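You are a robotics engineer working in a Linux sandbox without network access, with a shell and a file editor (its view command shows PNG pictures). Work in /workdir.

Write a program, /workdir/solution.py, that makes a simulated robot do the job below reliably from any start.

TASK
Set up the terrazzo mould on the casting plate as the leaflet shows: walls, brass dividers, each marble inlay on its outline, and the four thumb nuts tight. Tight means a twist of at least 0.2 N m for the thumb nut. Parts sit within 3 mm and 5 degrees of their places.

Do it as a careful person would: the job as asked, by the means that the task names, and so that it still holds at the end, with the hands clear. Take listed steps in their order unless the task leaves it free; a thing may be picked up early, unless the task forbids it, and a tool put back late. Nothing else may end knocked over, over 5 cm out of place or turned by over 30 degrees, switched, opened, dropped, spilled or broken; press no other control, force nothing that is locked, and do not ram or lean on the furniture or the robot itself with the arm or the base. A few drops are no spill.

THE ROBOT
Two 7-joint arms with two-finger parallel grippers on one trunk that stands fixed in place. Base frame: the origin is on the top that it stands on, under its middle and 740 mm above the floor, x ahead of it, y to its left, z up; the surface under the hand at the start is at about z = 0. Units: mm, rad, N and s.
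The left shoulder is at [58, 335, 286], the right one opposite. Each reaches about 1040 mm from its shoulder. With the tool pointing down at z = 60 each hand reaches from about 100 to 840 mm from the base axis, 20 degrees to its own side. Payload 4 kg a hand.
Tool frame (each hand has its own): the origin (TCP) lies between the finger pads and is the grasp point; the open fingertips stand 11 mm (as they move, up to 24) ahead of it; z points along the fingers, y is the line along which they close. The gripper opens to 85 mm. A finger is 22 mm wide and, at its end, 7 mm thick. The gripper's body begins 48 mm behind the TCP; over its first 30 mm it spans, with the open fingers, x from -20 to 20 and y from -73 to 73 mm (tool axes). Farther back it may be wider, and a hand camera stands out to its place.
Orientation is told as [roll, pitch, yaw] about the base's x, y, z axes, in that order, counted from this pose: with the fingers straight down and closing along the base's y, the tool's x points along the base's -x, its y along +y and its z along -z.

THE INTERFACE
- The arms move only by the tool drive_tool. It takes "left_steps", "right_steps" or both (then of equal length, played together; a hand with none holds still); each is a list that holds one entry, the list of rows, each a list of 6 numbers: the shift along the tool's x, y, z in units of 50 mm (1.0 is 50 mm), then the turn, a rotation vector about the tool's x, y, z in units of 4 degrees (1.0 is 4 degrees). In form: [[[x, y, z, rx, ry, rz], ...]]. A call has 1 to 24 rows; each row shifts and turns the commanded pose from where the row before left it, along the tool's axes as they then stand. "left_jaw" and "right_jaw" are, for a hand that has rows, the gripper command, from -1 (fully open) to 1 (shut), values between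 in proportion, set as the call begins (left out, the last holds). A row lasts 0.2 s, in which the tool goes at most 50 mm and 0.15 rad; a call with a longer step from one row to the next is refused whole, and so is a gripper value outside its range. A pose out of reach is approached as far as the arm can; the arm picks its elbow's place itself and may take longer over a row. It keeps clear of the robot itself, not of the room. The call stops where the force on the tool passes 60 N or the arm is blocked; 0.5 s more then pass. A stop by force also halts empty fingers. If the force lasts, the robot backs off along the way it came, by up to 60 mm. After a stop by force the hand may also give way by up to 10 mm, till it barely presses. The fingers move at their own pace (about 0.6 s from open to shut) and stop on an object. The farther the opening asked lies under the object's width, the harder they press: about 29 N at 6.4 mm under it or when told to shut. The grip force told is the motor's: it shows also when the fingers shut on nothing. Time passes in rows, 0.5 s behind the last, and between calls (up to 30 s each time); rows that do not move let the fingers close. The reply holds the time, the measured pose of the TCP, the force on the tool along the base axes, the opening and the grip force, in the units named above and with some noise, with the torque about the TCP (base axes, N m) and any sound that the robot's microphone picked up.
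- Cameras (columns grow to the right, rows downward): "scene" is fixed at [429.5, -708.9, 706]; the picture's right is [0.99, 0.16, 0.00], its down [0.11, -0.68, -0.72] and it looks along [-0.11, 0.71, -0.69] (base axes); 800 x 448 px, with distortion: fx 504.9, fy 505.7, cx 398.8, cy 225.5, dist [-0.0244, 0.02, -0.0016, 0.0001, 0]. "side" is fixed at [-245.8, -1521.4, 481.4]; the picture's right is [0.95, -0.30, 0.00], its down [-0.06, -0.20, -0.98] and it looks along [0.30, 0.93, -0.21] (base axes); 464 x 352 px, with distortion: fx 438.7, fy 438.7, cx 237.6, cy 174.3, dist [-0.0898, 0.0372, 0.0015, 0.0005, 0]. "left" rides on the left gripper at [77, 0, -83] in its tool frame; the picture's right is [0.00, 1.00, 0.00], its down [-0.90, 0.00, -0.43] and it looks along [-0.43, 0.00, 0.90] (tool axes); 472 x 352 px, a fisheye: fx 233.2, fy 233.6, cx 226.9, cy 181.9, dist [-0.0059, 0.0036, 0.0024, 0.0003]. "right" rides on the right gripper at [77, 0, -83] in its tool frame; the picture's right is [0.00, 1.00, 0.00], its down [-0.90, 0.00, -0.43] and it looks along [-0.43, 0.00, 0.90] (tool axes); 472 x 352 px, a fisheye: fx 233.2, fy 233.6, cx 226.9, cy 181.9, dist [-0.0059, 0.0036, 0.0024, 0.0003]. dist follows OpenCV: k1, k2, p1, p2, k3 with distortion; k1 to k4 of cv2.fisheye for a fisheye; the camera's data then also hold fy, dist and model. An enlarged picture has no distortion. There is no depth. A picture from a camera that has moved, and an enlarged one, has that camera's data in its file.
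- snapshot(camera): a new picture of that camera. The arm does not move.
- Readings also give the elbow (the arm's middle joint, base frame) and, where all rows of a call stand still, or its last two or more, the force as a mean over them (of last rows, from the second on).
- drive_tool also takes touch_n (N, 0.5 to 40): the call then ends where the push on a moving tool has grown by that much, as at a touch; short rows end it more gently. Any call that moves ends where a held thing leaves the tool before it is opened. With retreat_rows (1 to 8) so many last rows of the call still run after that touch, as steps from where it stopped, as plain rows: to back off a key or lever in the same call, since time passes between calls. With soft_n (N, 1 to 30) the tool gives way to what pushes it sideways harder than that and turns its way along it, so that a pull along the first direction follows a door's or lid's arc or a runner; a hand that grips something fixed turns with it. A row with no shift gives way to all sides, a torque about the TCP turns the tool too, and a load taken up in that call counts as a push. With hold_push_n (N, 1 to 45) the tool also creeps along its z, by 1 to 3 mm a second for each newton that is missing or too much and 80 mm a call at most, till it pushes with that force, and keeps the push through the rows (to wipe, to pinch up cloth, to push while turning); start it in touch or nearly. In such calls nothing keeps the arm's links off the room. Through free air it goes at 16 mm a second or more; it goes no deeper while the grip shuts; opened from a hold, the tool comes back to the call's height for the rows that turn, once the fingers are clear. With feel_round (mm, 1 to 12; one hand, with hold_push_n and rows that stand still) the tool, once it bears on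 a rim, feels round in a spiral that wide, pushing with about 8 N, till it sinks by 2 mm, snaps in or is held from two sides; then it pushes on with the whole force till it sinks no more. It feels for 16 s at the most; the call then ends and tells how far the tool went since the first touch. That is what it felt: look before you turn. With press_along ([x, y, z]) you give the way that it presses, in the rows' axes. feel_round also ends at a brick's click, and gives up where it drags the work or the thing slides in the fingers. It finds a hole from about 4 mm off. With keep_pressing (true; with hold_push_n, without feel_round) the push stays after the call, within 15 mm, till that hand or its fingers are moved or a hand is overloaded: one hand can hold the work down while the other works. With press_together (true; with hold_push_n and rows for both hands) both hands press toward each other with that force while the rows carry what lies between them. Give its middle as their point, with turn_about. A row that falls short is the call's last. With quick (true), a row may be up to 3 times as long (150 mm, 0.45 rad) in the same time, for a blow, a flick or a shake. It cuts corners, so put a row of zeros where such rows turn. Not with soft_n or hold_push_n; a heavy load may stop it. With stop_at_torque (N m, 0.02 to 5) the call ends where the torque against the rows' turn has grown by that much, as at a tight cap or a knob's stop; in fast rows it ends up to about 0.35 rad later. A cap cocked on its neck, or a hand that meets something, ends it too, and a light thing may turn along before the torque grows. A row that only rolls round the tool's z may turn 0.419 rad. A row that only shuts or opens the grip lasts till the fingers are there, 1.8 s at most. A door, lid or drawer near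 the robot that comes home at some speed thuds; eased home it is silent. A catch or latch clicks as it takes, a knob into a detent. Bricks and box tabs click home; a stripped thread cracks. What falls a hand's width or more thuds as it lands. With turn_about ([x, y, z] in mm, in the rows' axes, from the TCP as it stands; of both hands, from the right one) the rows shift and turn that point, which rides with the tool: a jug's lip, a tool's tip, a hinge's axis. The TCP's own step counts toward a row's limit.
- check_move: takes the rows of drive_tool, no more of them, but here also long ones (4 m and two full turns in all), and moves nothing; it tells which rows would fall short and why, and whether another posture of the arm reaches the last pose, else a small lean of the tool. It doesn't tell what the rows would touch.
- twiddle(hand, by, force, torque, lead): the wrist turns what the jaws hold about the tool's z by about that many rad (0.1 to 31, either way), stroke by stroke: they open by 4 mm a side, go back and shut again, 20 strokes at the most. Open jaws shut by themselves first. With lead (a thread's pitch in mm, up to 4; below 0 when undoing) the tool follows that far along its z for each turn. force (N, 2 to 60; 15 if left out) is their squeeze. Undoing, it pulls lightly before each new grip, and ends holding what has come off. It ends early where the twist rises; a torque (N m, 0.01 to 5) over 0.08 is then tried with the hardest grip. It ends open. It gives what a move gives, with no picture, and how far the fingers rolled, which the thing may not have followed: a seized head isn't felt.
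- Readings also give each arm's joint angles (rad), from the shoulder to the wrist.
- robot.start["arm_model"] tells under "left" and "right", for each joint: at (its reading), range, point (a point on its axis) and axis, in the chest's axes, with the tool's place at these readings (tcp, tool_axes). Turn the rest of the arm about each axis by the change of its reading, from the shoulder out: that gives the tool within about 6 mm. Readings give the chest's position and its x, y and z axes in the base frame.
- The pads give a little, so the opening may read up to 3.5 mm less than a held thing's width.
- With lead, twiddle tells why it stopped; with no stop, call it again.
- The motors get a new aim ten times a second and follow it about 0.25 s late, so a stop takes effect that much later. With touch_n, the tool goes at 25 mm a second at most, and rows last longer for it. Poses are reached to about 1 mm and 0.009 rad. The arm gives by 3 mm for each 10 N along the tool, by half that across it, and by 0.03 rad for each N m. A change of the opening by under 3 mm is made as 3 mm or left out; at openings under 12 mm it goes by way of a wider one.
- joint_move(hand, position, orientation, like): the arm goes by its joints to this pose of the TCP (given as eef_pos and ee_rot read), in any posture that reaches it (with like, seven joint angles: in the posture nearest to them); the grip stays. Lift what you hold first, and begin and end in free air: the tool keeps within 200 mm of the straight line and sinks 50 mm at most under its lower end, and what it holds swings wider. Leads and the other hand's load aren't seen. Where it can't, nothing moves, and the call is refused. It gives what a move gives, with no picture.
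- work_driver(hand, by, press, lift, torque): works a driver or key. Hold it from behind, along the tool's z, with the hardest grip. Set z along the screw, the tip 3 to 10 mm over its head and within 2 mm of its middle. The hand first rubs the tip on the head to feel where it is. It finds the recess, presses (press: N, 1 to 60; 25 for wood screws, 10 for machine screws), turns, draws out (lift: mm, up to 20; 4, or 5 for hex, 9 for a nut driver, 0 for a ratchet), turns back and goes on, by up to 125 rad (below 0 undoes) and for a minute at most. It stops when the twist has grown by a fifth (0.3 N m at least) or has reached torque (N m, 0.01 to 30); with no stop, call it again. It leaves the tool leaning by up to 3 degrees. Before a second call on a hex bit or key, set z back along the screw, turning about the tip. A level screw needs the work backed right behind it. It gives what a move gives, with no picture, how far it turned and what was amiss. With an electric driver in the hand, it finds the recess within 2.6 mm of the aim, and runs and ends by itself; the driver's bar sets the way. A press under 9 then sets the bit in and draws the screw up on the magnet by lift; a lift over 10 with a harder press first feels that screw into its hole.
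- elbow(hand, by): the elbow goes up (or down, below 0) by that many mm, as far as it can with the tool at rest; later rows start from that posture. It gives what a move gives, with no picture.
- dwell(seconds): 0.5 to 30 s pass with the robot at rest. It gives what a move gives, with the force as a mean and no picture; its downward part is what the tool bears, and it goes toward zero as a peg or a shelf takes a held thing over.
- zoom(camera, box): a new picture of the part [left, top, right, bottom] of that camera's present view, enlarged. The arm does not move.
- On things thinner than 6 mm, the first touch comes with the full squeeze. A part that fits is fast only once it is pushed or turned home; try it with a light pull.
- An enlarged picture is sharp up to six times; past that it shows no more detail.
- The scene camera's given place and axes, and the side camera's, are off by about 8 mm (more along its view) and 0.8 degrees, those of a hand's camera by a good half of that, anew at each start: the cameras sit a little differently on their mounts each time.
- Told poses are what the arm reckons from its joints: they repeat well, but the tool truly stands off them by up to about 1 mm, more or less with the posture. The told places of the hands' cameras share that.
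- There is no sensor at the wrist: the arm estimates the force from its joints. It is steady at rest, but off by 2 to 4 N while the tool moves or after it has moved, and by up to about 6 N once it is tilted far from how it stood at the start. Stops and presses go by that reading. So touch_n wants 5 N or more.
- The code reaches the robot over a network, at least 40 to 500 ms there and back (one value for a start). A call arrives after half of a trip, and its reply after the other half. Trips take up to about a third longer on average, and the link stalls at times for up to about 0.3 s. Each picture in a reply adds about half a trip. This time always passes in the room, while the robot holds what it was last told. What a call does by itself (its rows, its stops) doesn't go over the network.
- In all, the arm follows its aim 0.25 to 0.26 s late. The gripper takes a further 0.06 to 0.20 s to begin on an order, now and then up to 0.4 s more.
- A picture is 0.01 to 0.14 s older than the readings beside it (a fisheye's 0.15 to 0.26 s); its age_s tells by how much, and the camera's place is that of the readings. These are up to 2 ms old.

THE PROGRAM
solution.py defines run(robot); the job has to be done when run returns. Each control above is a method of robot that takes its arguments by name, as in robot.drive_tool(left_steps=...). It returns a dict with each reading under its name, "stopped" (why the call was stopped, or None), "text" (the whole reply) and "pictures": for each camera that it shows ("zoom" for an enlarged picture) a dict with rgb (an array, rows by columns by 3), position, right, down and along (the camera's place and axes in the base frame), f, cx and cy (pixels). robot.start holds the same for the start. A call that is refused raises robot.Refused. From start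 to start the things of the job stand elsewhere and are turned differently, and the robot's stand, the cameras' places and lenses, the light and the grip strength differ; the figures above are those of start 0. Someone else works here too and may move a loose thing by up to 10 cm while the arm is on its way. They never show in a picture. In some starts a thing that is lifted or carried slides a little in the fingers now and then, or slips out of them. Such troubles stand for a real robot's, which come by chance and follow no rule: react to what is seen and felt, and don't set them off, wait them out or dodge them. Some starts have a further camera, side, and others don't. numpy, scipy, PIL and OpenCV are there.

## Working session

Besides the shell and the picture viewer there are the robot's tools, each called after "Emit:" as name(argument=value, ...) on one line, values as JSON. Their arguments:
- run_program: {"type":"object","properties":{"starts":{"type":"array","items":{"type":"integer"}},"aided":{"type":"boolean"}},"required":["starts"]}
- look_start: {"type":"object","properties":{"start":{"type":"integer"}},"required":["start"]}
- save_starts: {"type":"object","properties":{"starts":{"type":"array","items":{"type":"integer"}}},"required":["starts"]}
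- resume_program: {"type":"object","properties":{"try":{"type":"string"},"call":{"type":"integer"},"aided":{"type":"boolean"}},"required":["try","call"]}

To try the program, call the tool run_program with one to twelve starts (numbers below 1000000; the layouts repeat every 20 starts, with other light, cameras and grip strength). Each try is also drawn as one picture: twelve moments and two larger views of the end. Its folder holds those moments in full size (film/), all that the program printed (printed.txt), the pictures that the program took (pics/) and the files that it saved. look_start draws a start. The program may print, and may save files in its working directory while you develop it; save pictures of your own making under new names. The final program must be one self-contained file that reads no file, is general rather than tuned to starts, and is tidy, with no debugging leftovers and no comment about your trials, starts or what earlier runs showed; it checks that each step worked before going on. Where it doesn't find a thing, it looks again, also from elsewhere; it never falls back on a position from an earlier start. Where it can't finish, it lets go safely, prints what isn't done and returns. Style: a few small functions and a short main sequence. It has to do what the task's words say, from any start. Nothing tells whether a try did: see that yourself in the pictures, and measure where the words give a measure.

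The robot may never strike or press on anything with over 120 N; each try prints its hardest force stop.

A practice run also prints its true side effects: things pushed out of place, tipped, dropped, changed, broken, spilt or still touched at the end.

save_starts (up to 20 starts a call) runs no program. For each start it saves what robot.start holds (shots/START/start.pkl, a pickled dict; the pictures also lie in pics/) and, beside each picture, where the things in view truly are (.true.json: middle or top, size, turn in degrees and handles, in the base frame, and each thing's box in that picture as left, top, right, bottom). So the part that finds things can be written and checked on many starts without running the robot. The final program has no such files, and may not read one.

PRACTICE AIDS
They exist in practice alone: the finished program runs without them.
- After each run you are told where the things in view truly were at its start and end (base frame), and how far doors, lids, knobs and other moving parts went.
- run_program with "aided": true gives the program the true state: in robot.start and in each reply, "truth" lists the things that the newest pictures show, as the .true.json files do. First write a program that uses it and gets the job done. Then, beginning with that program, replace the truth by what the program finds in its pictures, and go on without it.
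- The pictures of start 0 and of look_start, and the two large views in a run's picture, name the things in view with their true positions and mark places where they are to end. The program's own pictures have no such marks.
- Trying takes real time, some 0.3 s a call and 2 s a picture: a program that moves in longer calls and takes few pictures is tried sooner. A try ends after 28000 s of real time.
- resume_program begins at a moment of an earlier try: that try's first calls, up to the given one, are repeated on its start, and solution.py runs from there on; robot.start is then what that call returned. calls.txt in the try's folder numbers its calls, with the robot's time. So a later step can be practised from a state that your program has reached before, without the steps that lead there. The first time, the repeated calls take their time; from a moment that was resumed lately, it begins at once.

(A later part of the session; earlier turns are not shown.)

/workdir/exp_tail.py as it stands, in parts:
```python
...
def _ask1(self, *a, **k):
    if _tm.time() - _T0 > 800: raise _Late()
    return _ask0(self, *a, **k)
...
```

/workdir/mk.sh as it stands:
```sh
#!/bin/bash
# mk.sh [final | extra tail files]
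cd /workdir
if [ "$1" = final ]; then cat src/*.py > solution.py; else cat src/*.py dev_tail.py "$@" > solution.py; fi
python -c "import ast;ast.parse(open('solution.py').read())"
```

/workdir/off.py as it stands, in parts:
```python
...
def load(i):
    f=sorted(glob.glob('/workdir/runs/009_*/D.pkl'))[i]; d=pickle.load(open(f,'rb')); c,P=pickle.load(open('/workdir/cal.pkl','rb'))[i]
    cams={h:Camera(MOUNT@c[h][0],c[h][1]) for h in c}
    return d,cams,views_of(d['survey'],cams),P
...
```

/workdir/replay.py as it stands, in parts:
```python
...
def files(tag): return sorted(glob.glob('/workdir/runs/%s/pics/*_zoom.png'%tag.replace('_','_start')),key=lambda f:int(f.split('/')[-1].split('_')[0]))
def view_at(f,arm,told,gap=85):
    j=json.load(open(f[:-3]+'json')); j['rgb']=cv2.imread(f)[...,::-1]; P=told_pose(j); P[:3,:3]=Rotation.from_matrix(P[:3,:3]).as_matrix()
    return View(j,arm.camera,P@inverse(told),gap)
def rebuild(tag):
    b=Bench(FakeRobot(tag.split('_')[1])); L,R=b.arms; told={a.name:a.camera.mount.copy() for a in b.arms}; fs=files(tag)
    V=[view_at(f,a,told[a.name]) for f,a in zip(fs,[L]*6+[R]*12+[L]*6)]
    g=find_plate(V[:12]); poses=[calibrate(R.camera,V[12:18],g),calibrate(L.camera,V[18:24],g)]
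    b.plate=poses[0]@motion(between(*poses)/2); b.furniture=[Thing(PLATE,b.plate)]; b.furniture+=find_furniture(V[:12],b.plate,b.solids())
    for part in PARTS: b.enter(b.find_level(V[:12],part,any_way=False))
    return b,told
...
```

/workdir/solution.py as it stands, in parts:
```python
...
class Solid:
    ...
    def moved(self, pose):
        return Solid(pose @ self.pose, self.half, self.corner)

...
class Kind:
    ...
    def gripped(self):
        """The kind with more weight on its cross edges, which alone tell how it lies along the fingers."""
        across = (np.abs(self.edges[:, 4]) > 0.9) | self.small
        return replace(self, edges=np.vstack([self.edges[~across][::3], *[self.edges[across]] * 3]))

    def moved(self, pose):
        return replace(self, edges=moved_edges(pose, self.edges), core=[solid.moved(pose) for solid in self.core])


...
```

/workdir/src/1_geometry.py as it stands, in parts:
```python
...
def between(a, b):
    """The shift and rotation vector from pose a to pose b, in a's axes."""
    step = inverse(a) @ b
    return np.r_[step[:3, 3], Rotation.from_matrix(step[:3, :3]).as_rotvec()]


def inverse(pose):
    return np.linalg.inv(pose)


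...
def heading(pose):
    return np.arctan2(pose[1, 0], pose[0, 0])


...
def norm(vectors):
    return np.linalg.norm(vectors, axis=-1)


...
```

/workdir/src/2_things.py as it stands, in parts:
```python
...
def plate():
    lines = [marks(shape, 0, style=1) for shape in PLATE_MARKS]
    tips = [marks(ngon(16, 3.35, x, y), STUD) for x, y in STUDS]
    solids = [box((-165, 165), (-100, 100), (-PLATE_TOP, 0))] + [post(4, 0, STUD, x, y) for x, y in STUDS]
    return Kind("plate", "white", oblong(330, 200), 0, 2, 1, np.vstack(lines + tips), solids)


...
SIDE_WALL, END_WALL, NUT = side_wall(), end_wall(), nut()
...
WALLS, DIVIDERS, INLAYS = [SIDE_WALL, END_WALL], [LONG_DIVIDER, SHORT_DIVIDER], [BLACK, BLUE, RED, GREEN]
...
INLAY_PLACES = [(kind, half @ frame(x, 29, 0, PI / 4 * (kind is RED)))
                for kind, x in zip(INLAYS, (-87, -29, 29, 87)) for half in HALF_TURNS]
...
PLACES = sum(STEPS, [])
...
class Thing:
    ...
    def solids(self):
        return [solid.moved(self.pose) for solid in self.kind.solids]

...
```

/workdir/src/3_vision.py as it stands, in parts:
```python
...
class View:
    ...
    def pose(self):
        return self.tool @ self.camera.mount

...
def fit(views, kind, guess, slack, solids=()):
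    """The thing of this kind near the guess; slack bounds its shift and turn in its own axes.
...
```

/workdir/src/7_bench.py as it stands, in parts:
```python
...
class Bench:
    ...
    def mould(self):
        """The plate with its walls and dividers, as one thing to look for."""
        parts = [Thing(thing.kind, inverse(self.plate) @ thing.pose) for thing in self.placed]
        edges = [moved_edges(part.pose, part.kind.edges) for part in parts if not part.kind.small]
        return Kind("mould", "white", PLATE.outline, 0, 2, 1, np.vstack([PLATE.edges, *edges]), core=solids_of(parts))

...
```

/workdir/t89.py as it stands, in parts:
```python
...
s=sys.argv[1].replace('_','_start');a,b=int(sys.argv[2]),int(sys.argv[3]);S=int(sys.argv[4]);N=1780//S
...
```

View /workdir/v/f1.png

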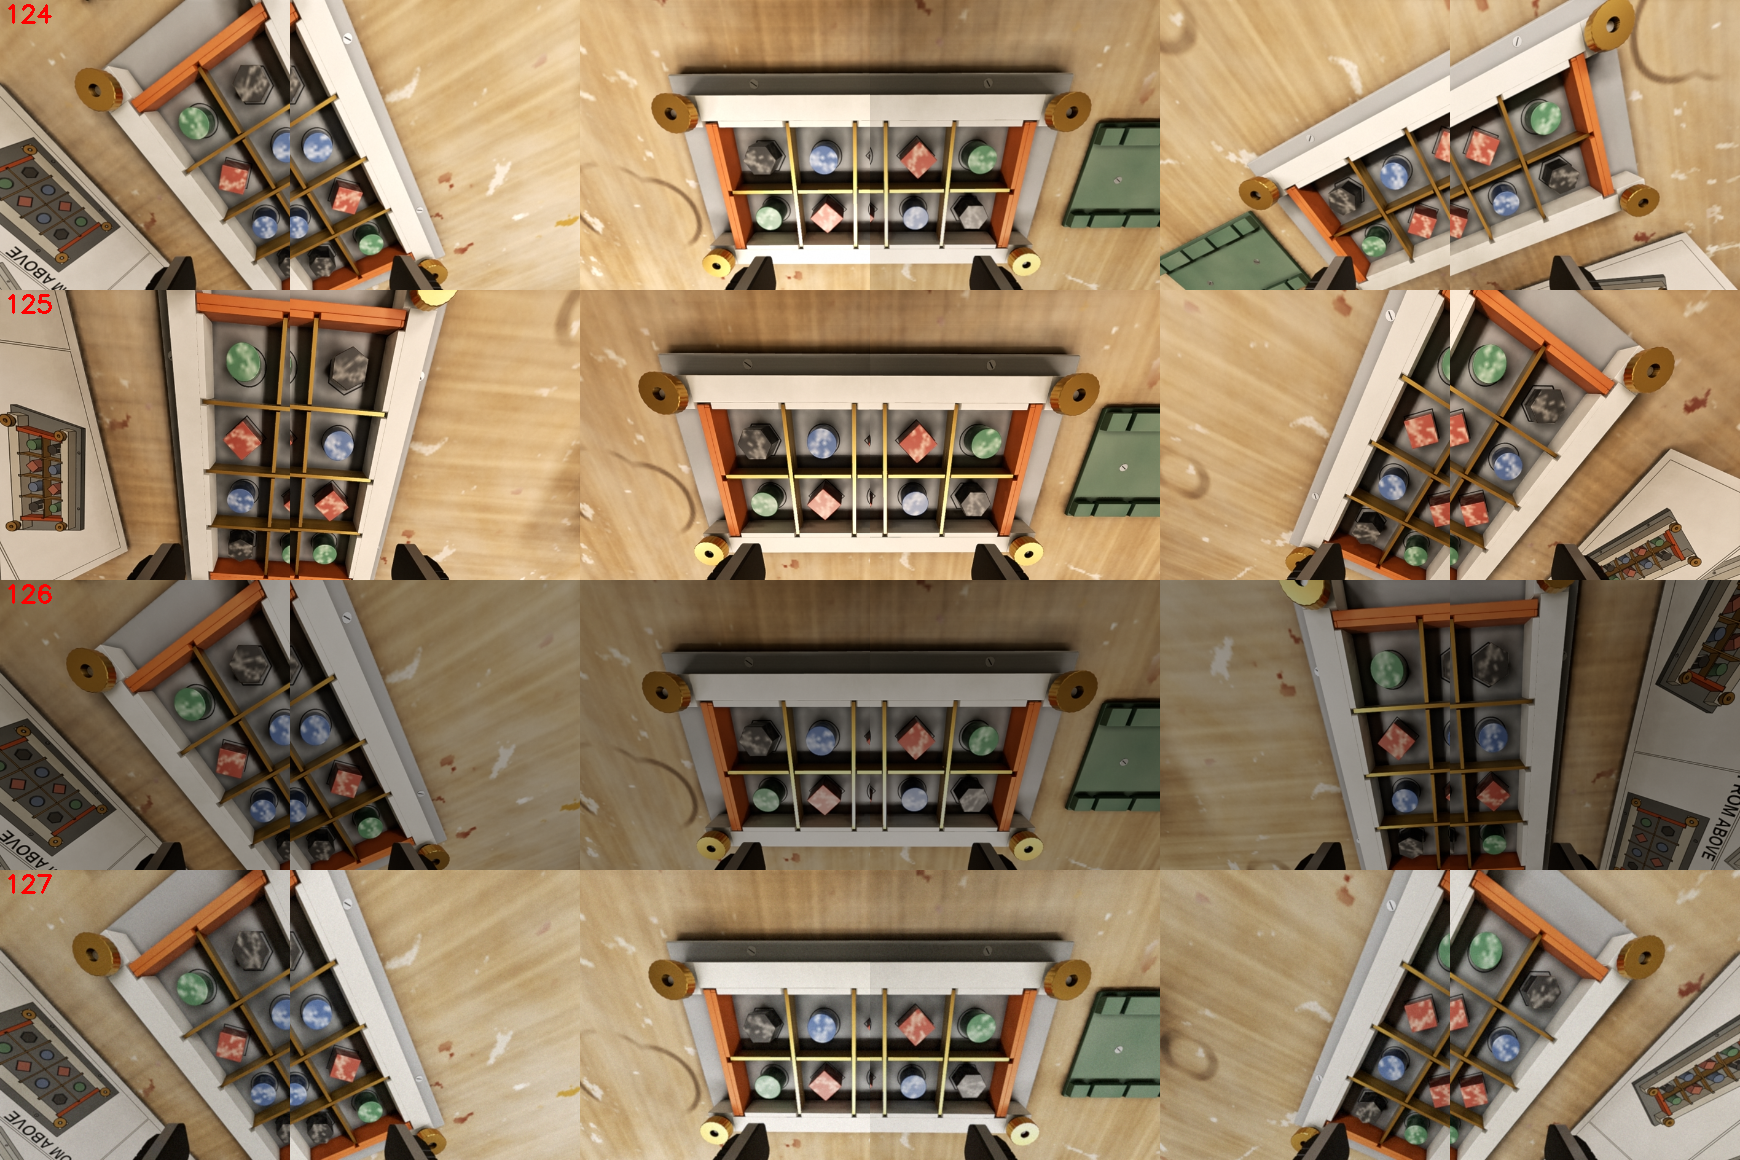

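View /workdir/v/f2.png

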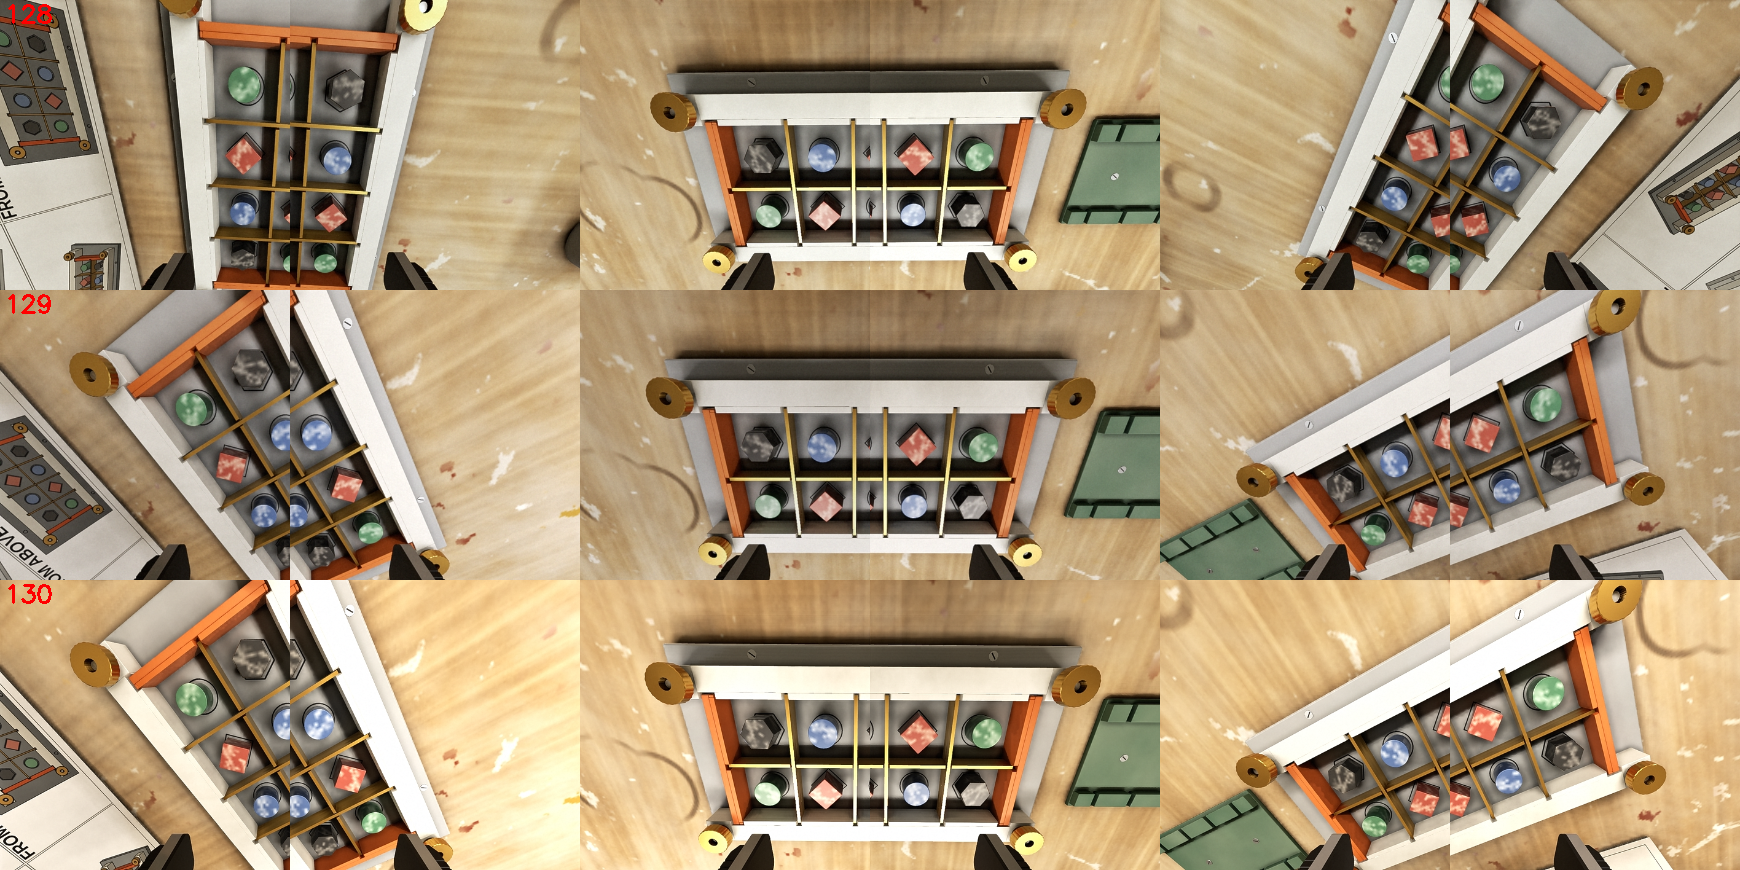

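View /workdir/v/f3.png

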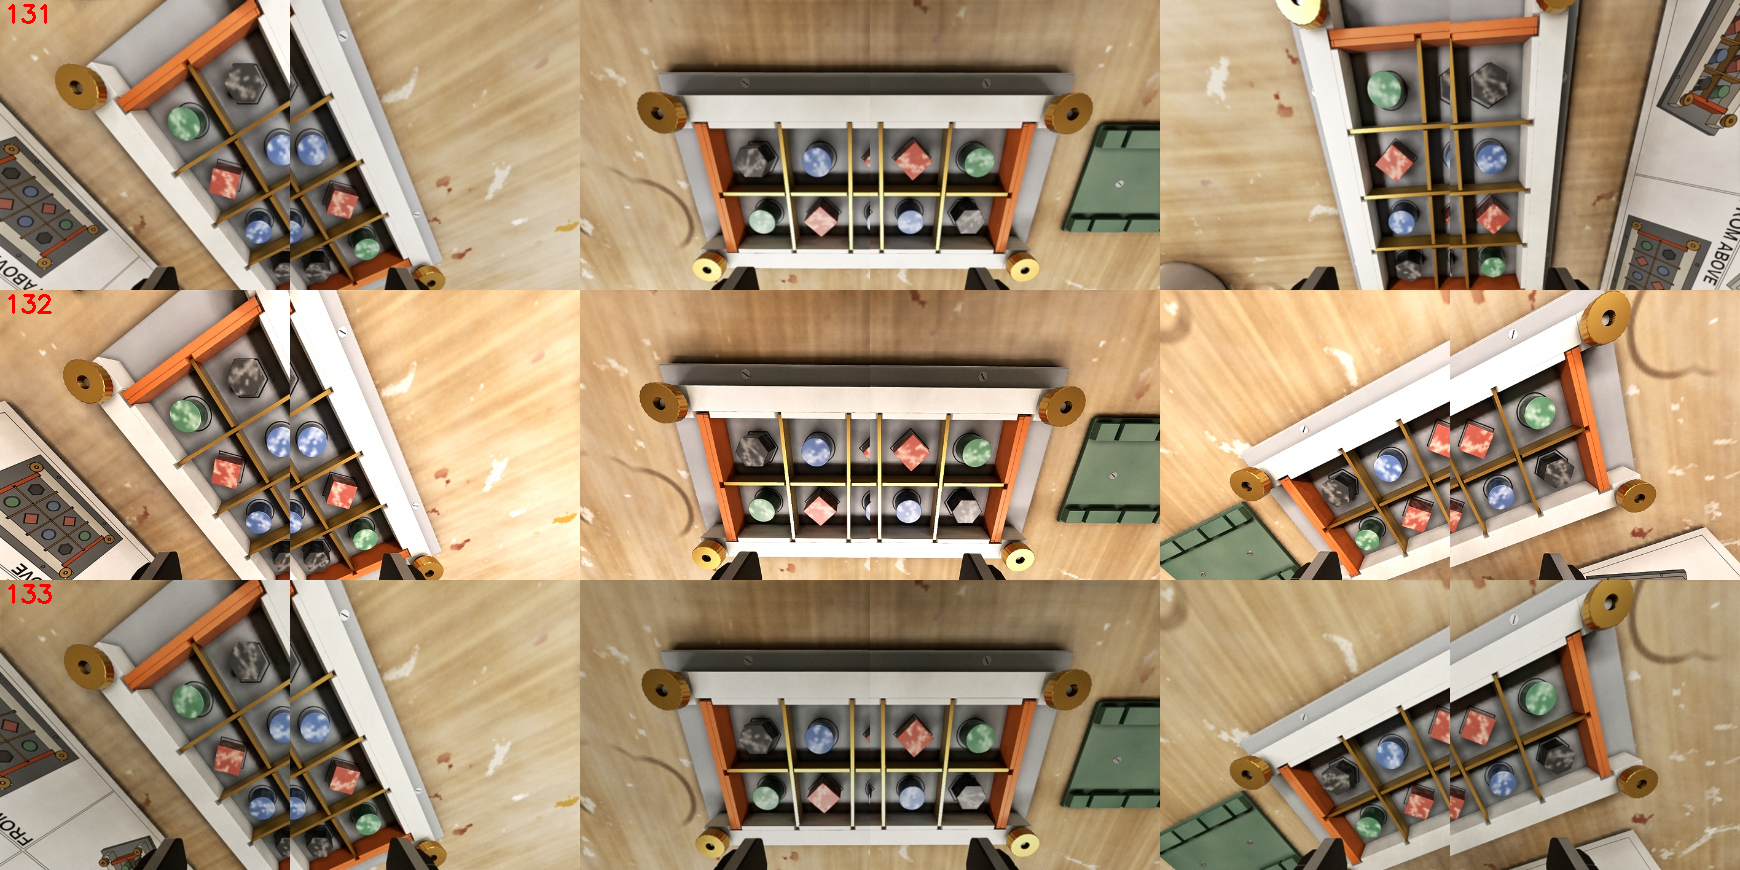

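View /workdir/runs/041_start125/film.png

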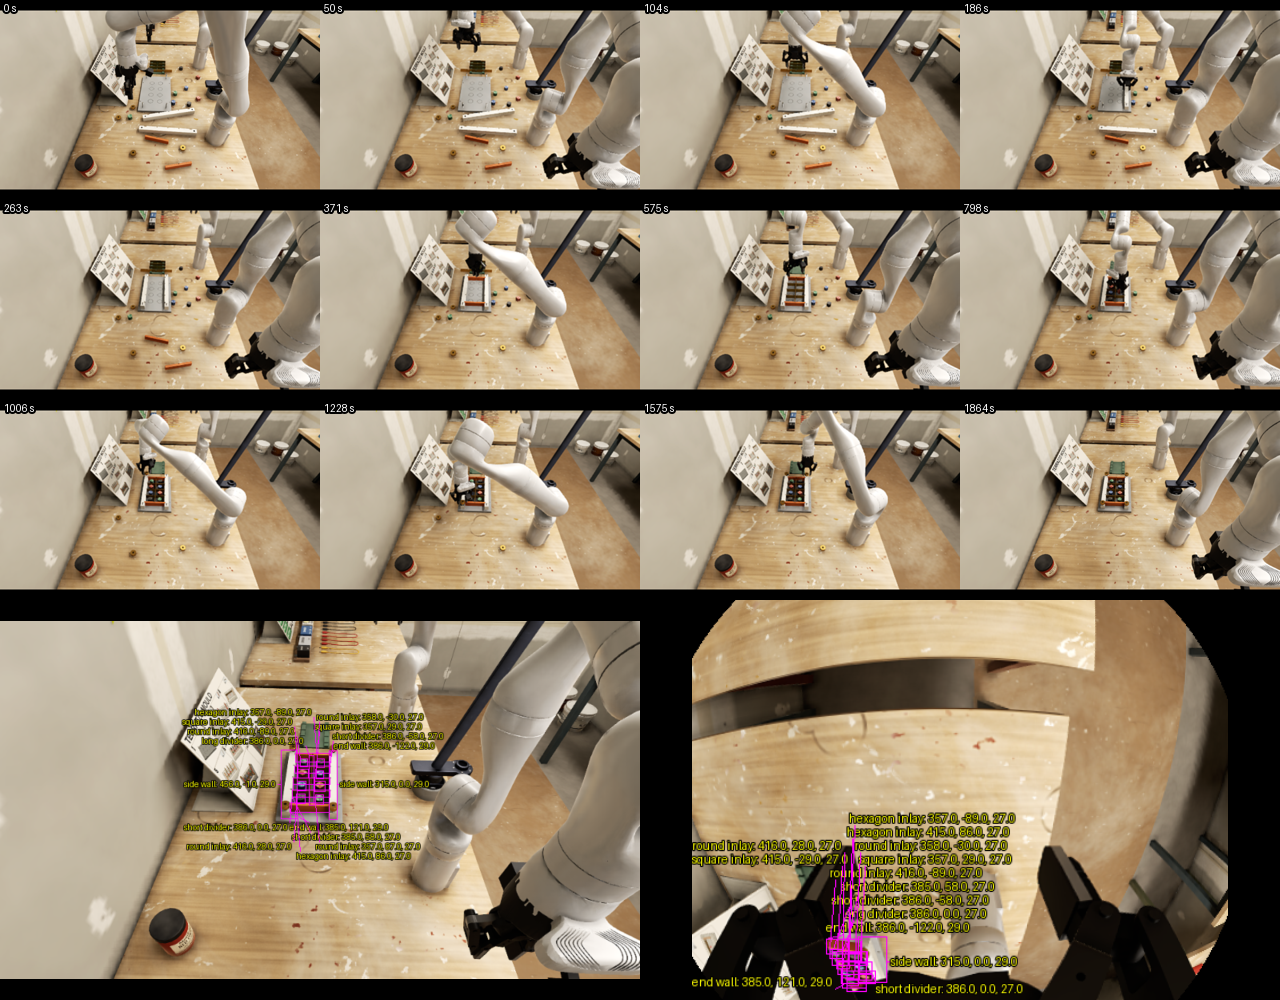

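```bash
cd /workdir; cat > t96.py <<'E'
from replay import *
np.set_printoptions(precision=2,suppress=True,linewidth=170)
tag='041_125'
class FR:
    def __init__(s,i): s.start=pickle.load(open('/workdir/shots/125/start.pkl','rb'))
b,told=rebuild(tag); print(b.plate[:3,3],np.degrees(heading(b.plate)))
fs=files(tag)[-6:]
b.placed=[Thing(k,b.plate@p) for k,p in PLACES if k is not NUT]
for arm in b.arms:
    V=[view_at(f,arm,told[arm.name]) for f in fs]
    m=fit(V,b.mould(),b.plate,[3,3,0,0,0,0.012]); print(arm.name,m.score,between(b.plate,m.pose)[:2])
    if m.score<0.6: continue
    for t in b.placed:
        if t.kind in INLAYS:
            home=m.pose@inverse(b.plate)@t.pose; s=fit(V,t.kind,home,[4,4,0,0,0,0.1],b.solids(but=t)); print('  ',t.kind.name,t.pose[:2,3].round(1),round(float(s.score),2),(s.pose-home)[:2,3],round(float(norm((s.pose-home)[:2,3])),2))
print([(k.name,p[:2,3]) for k,p in INLAY_PLACES])
E
cat t89.py; python - <<'E'
import json,glob
d=json.load(open('shots/5/pics/000_scene.true.json')); print(str(d)[:1200])
E
```

```text
import sys,glob,json,numpy as np,cv2
s=sys.argv[1].replace('_','_start');a,b=int(sys.argv[2]),int(sys.argv[3]);S=int(sys.argv[4]);N=1780//S
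fs=sorted(glob.glob('runs/%s/pics/*_zoom.png'%s),key=lambda f:int(f.split('/')[-1].split('_')[0]))
T=[]
for f in fs:
    n=int(f.split('/')[-1].split('_')[0])
    if a<=n<=b:
        im=cv2.imread(f); h,w=im.shape[:2]; k=(S-2)/max(h,w); im=cv2.resize(im,(int(w*k),int(h*k)),interpolation=cv2.INTER_AREA)
        t=np.zeros((S,S,3),np.uint8); t[:im.shape[0],:im.shape[1]]=im; cv2.putText(t,str(n),(3,16),0,0.55,(0,0,255),2); T.append(t)
        j=json.load(open(f[:-3]+'json')); print(n,j['position'],j['right'],j['along'])
T+=[T[0]*0]*(-len(T)%N)
cv2.imwrite('v/g3.png',np.vstack([np.hstack(T[i:i+N]) for i in range(0,len(T),N)]))
{'time_s': 0.0, 'things': [{'name': 'side wall', 'centre': [299.0, 186.0, 14.0], 'size': [306.0, 24.0, 28.0], 'yaw': -167.0, 'tilt': 0, 'foot_top_z': [0.0, 28.0], 'box': [354, 157, 463, 178]}, {'name': 'end wall', 'centre': [364.0, 355.0, 14.0], 'size': [123.0, 10.0, 28.0], 'yaw': 168.0, 'tilt': 0, 'foot_top_z': [0.0, 28.0], 'box': [437, 123, 451, 133]}, {'name': 'side wall', 'centre': [307.0, 300.0, 14.0], 'size': [306.0, 24.0, 28.0], 'yaw': 178.0, 'tilt': 0, 'foot_top_z': [0.0, 28.0], 'box': [375, 119, 493, 161]}, {'name': 'end wall', 'centre': [259.0, 487.0, 14.0], 'size': [123.0, 10.0, 28.0], 'yaw': -169.0, 'tilt': 0, 'foot_top_z': [0.0, 28.0], 'box': [411, 88, 428, 99]}, {'name': 'long divider', 'centre': [392.0, -230.0, 18.0], 'size': [238.0, 3.0, 24.0], 'yaw': 0.0, 'tilt': 0, 'foot_top_z': [6.0, 30.0], 'box': [344, 309, 471, 350]}, {'name': 'short divider', 'centre': [385.0, -270.0, 18.0], 'size': [123.0, 3.0, 24.0], 'yaw': 0.0, 'tilt': 0, 'foot_top_z': [6.0, 30.0], 'box': [362, 335, 429, 360]}, {'name': 'short divider', 'centre': [385.0, -310.0, 18.0], 'size': [123.0, 3.0, 24.0], 'yaw': 0.0, 'tilt': 0, 'foot_top_z': [6.0, 30.0], 'box': [354, 355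, 424, 382]}, {'name': 'short
```

Emit:
save_starts(starts=[125])

```text
shots/125: start.pkl, pics/000_scene.true.json, pics/000_right.true.json, pics/000_left.true.json, pics/000_side.true.json
```

```bash
cd /workdir; timeout 400 python t96.py
```

```text
[384.88  -1.46  15.  ] -90.07896670659643
left 0.46253508 [ 0.14 -3.03]
right 0.86299294 [1.31 0.84]
   black hexagon inlay [414.   85.5] 0.77 [ 0.13 -0.31] 0.34
   black hexagon inlay [355.8 -88.4] 0.84 [ 0.61 -1.35] 1.48
   blue round inlay [413.9  27.5] 0.86 [ 0.81 -0.86] 1.18
   blue round inlay [355.8 -30.4] 0.86 [ 1.13 -0.17] 1.14
   red square inlay [413.8 -30.5] 0.9 [0.42 0.18] 0.46
   red square inlay [355.9  27.6] 0.9 [0.21 0.41] 0.46
   green round inlay [413.8 -88.5] 0.87 [ 0.72 -0.99] 1.22
   green round inlay [356.   85.6] 0.87 [0.39 0.28] 0.48
[('black hexagon inlay', array([-87.,  29.])), ('black hexagon inlay', array([ 87., -29.])), ('blue round inlay', array([-29.,  29.])), ('blue round inlay', array([ 29., -29.])), ('red square inlay', array([29., 29.])), ('red square inlay', array([-29., -29.])), ('green round inlay', array([87., 29.])), ('green round inlay', array([-87., -29.]))]
```

```bash
cd /workdir; cat > t97.py <<'E'
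import sys,glob,numpy as np,cv2
rows=[]
for a in sys.argv[2:]:
    s,p=map(int,a.split(':'))
    fs=sorted(glob.glob('runs/041_start%d/pics/*_zoom.png'%s),key=lambda f:int(f.split('/')[-1].split('_')[0])); ns=[int(f.split('/')[-1].split('_')[0]) for f in fs]
    i=ns.index(p); T=[]; S=220
    for f,n in list(zip(fs,ns))[i-4:i+4]:
        im=cv2.imread(f); h,w=im.shape[:2]; k=(S-2)/max(h,w); im=cv2.resize(im,(int(w*k),int(h*k)),interpolation=cv2.INTER_AREA)
        t=np.zeros((S,S,3),np.uint8); t[:im.shape[0],:im.shape[1]]=im; cv2.putText(t,'%d/%d'%(s,n),(3,16),0,0.55,(0,0,255),2); T.append(t)
    rows.append(np.hstack(T))
cv2.imwrite(sys.argv[1],np.vstack(rows))
E
python t97.py v/f1.png 124:133 124:389 124:420 124:705 127:448 128:729; python t97.py v/f2.png 129:265 129:440 129:538 131:86 131:121 133:468; python t97.py v/f3.png 133:711 132:151 132:370 132:482 132:606 132:1090
```

```text
(no output)
```

View /workdir/v/f1.png

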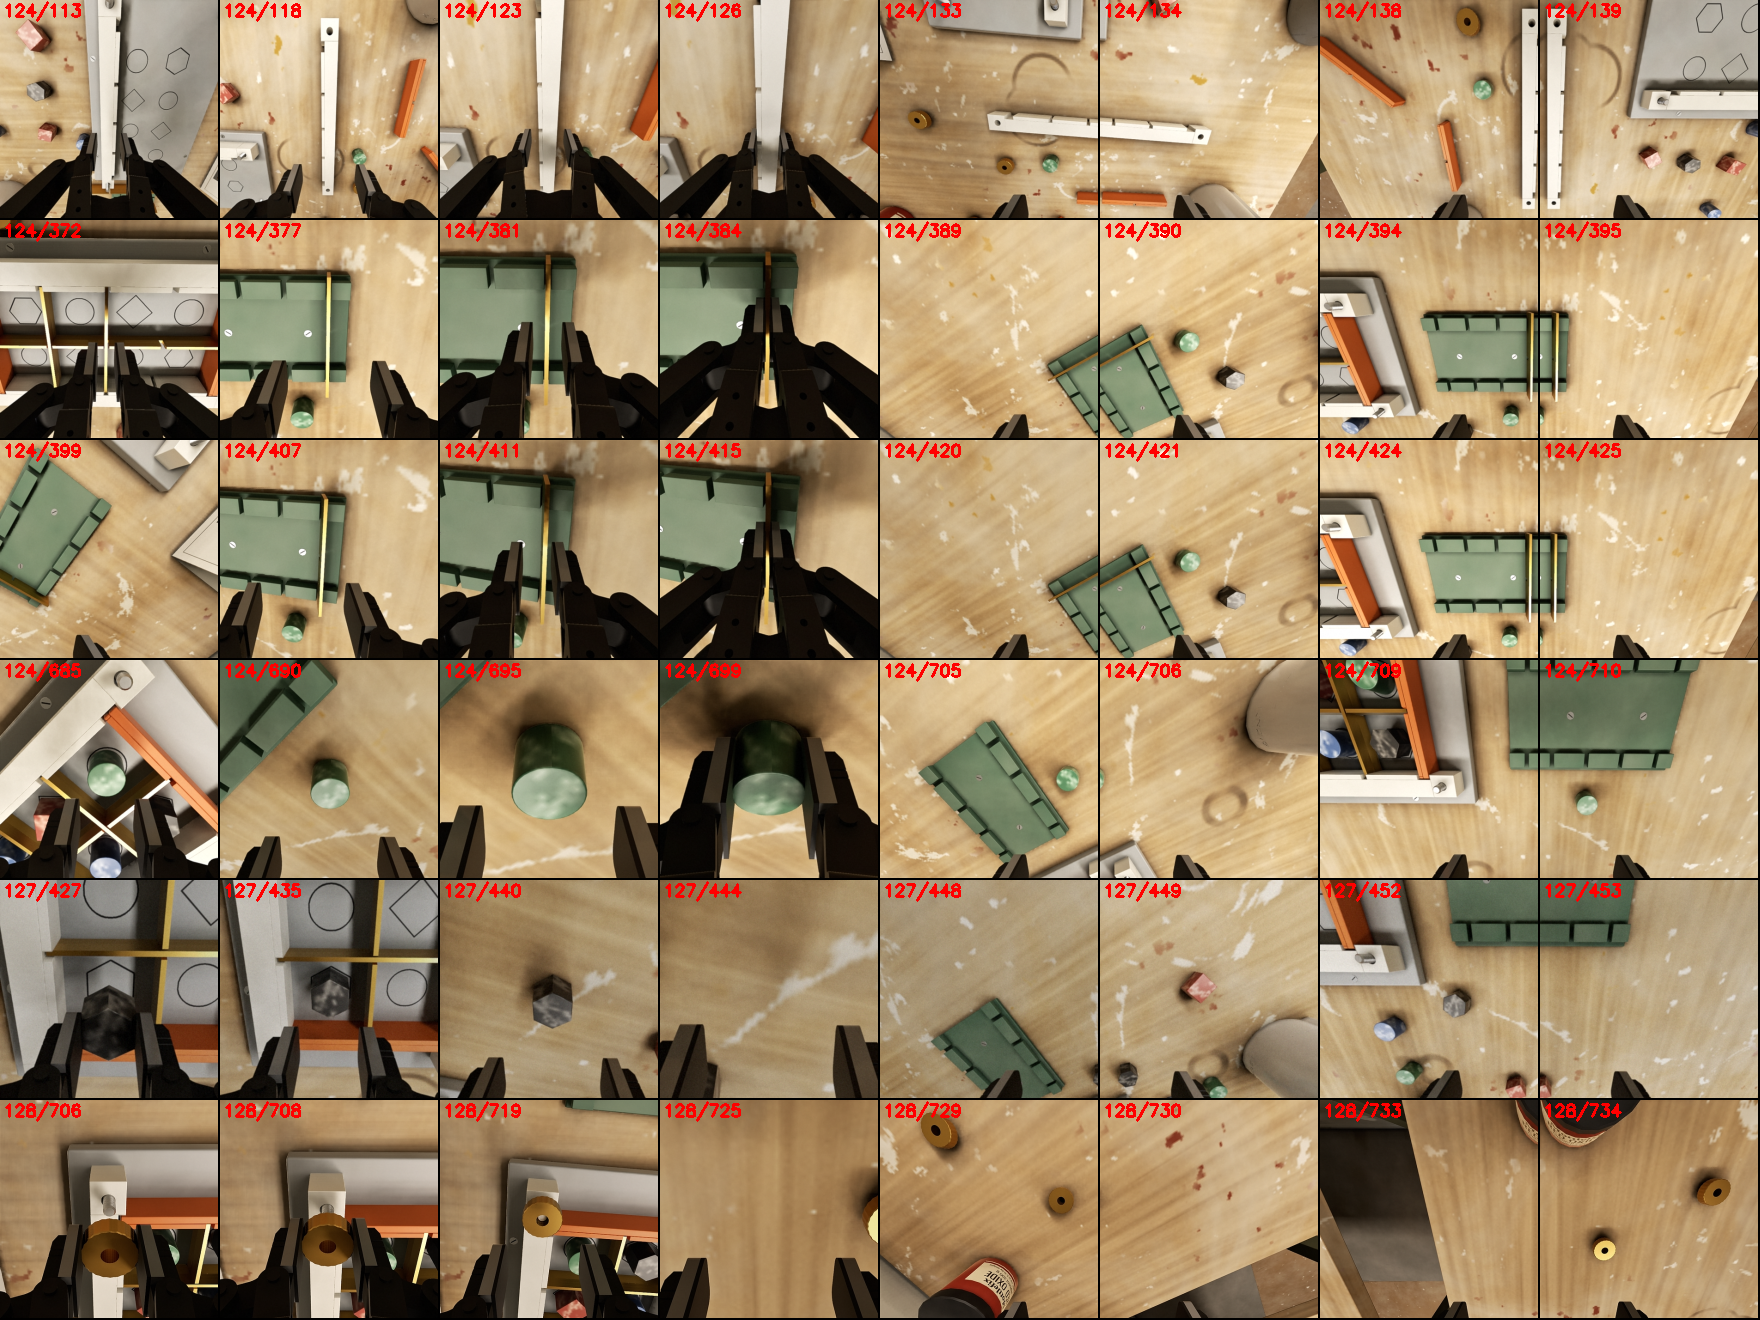

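View /workdir/v/f2.png

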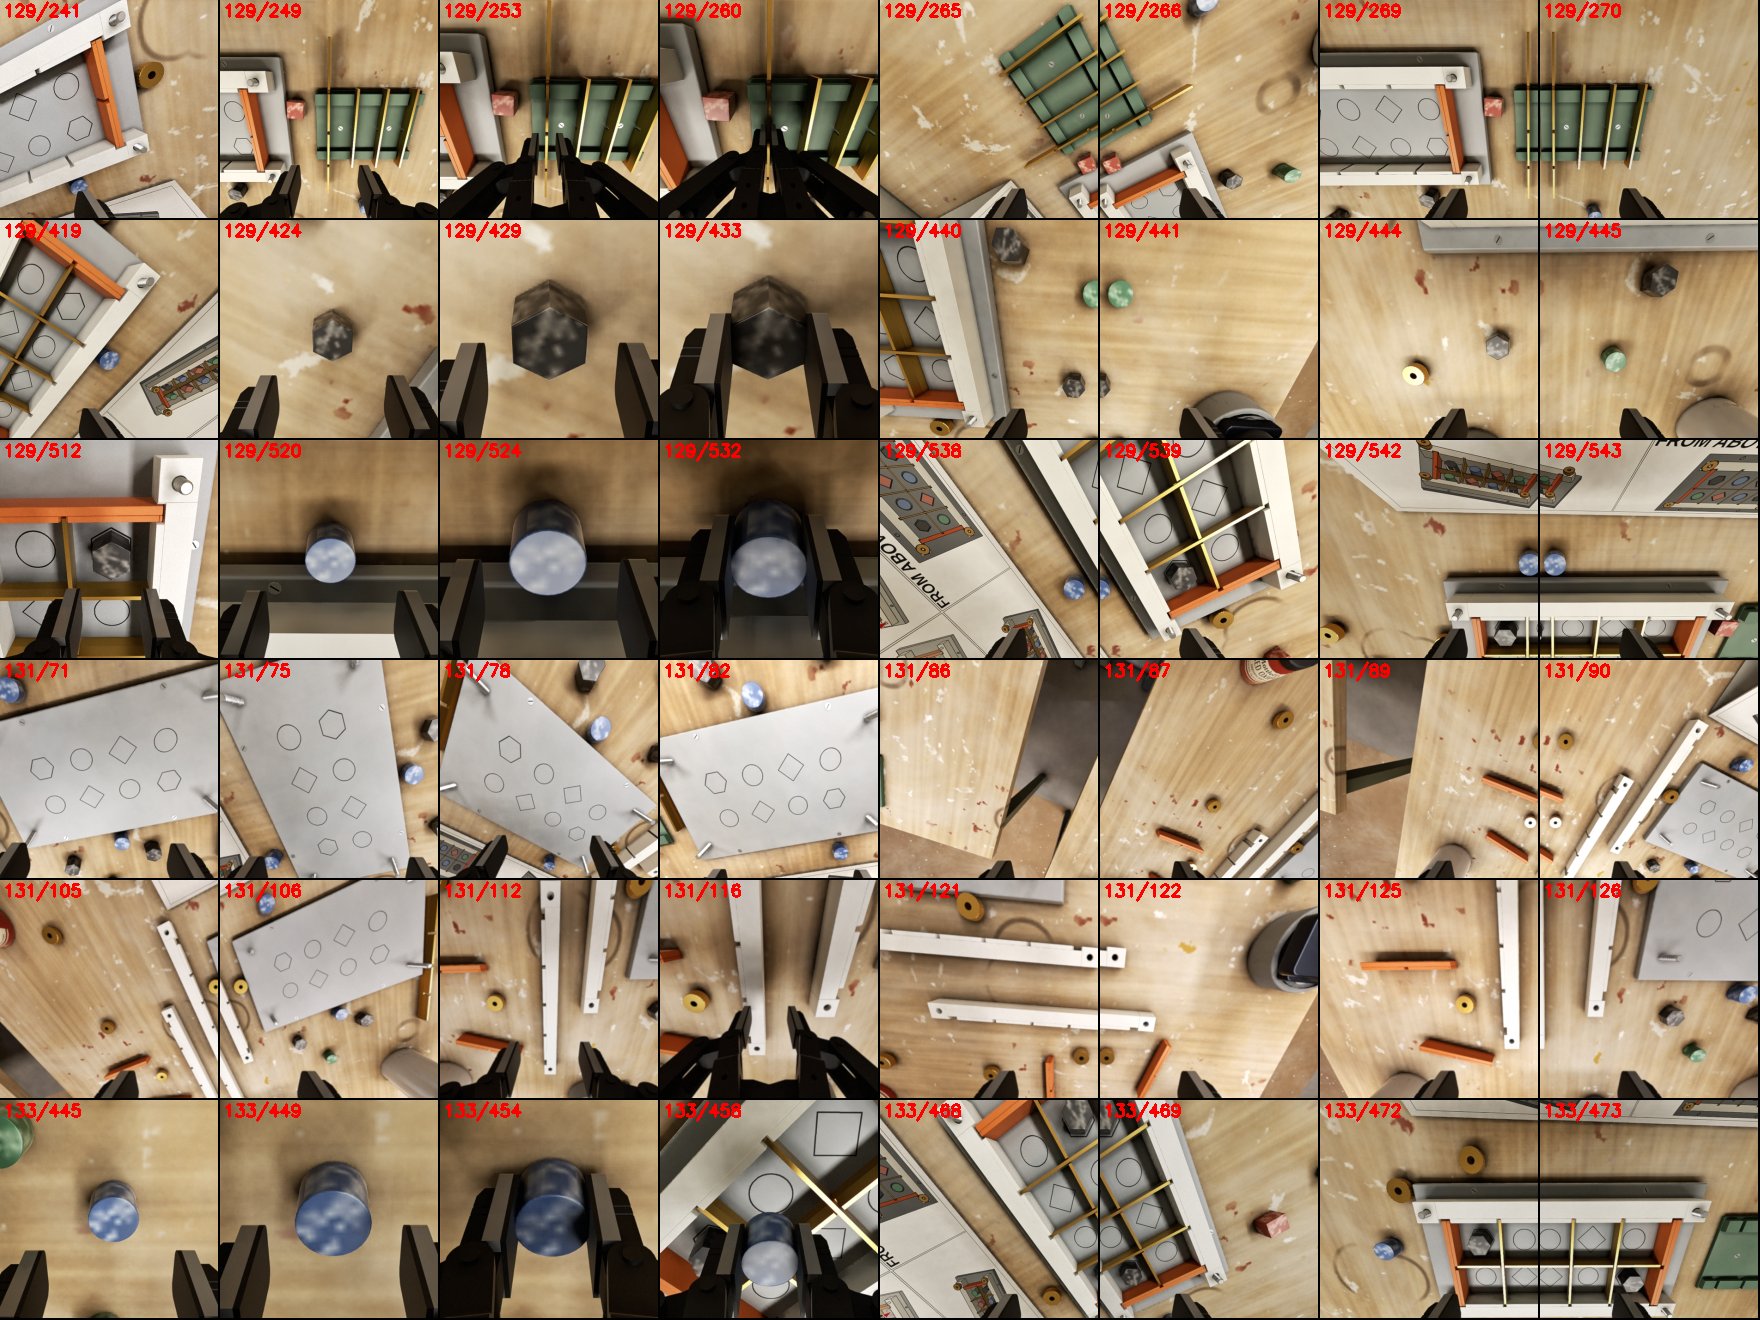

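View /workdir/v/f3.png

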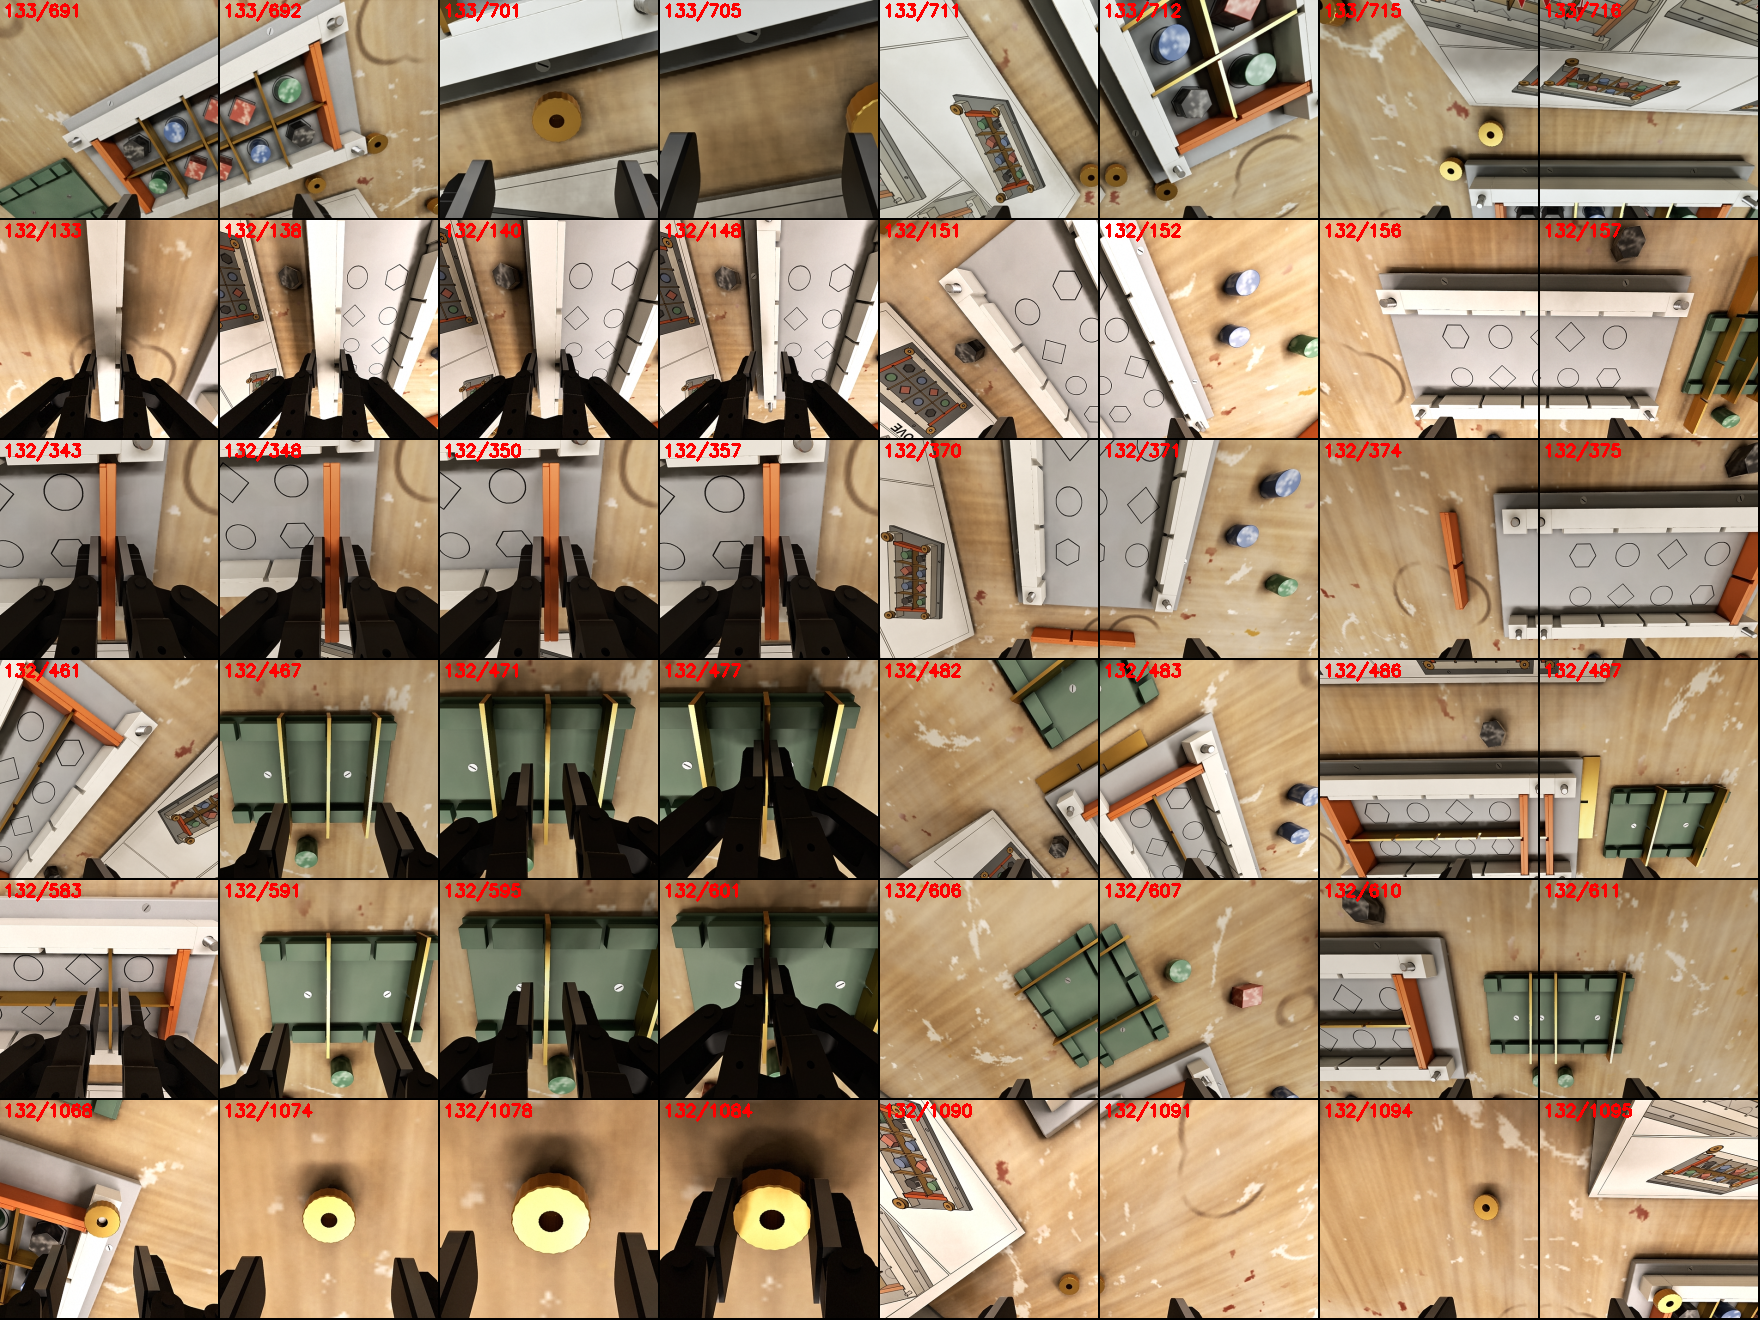

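```bash
cd /workdir; cmp solution.py old/final_041.py && cmp solution.py runs/041_start124/solution.py && echo same; sed -i 's/_T0 > 800/_T0 > 1050/' exp_tail.py; ./mk.sh exp_tail.py; python - <<'E'
g={}
exec(open('solution.py').read(),g)
print(g['_name'](g['TUMBLED'].gripped), g['_name'](g['RED'].gripped), g['_name'](g['TUMBLED'].gripped.moved(g['frame']())))
E
python t89.py 041_132 148 300 150 > /dev/null
```

```text
same
red square inlay/T red square inlay red square inlay/T
```

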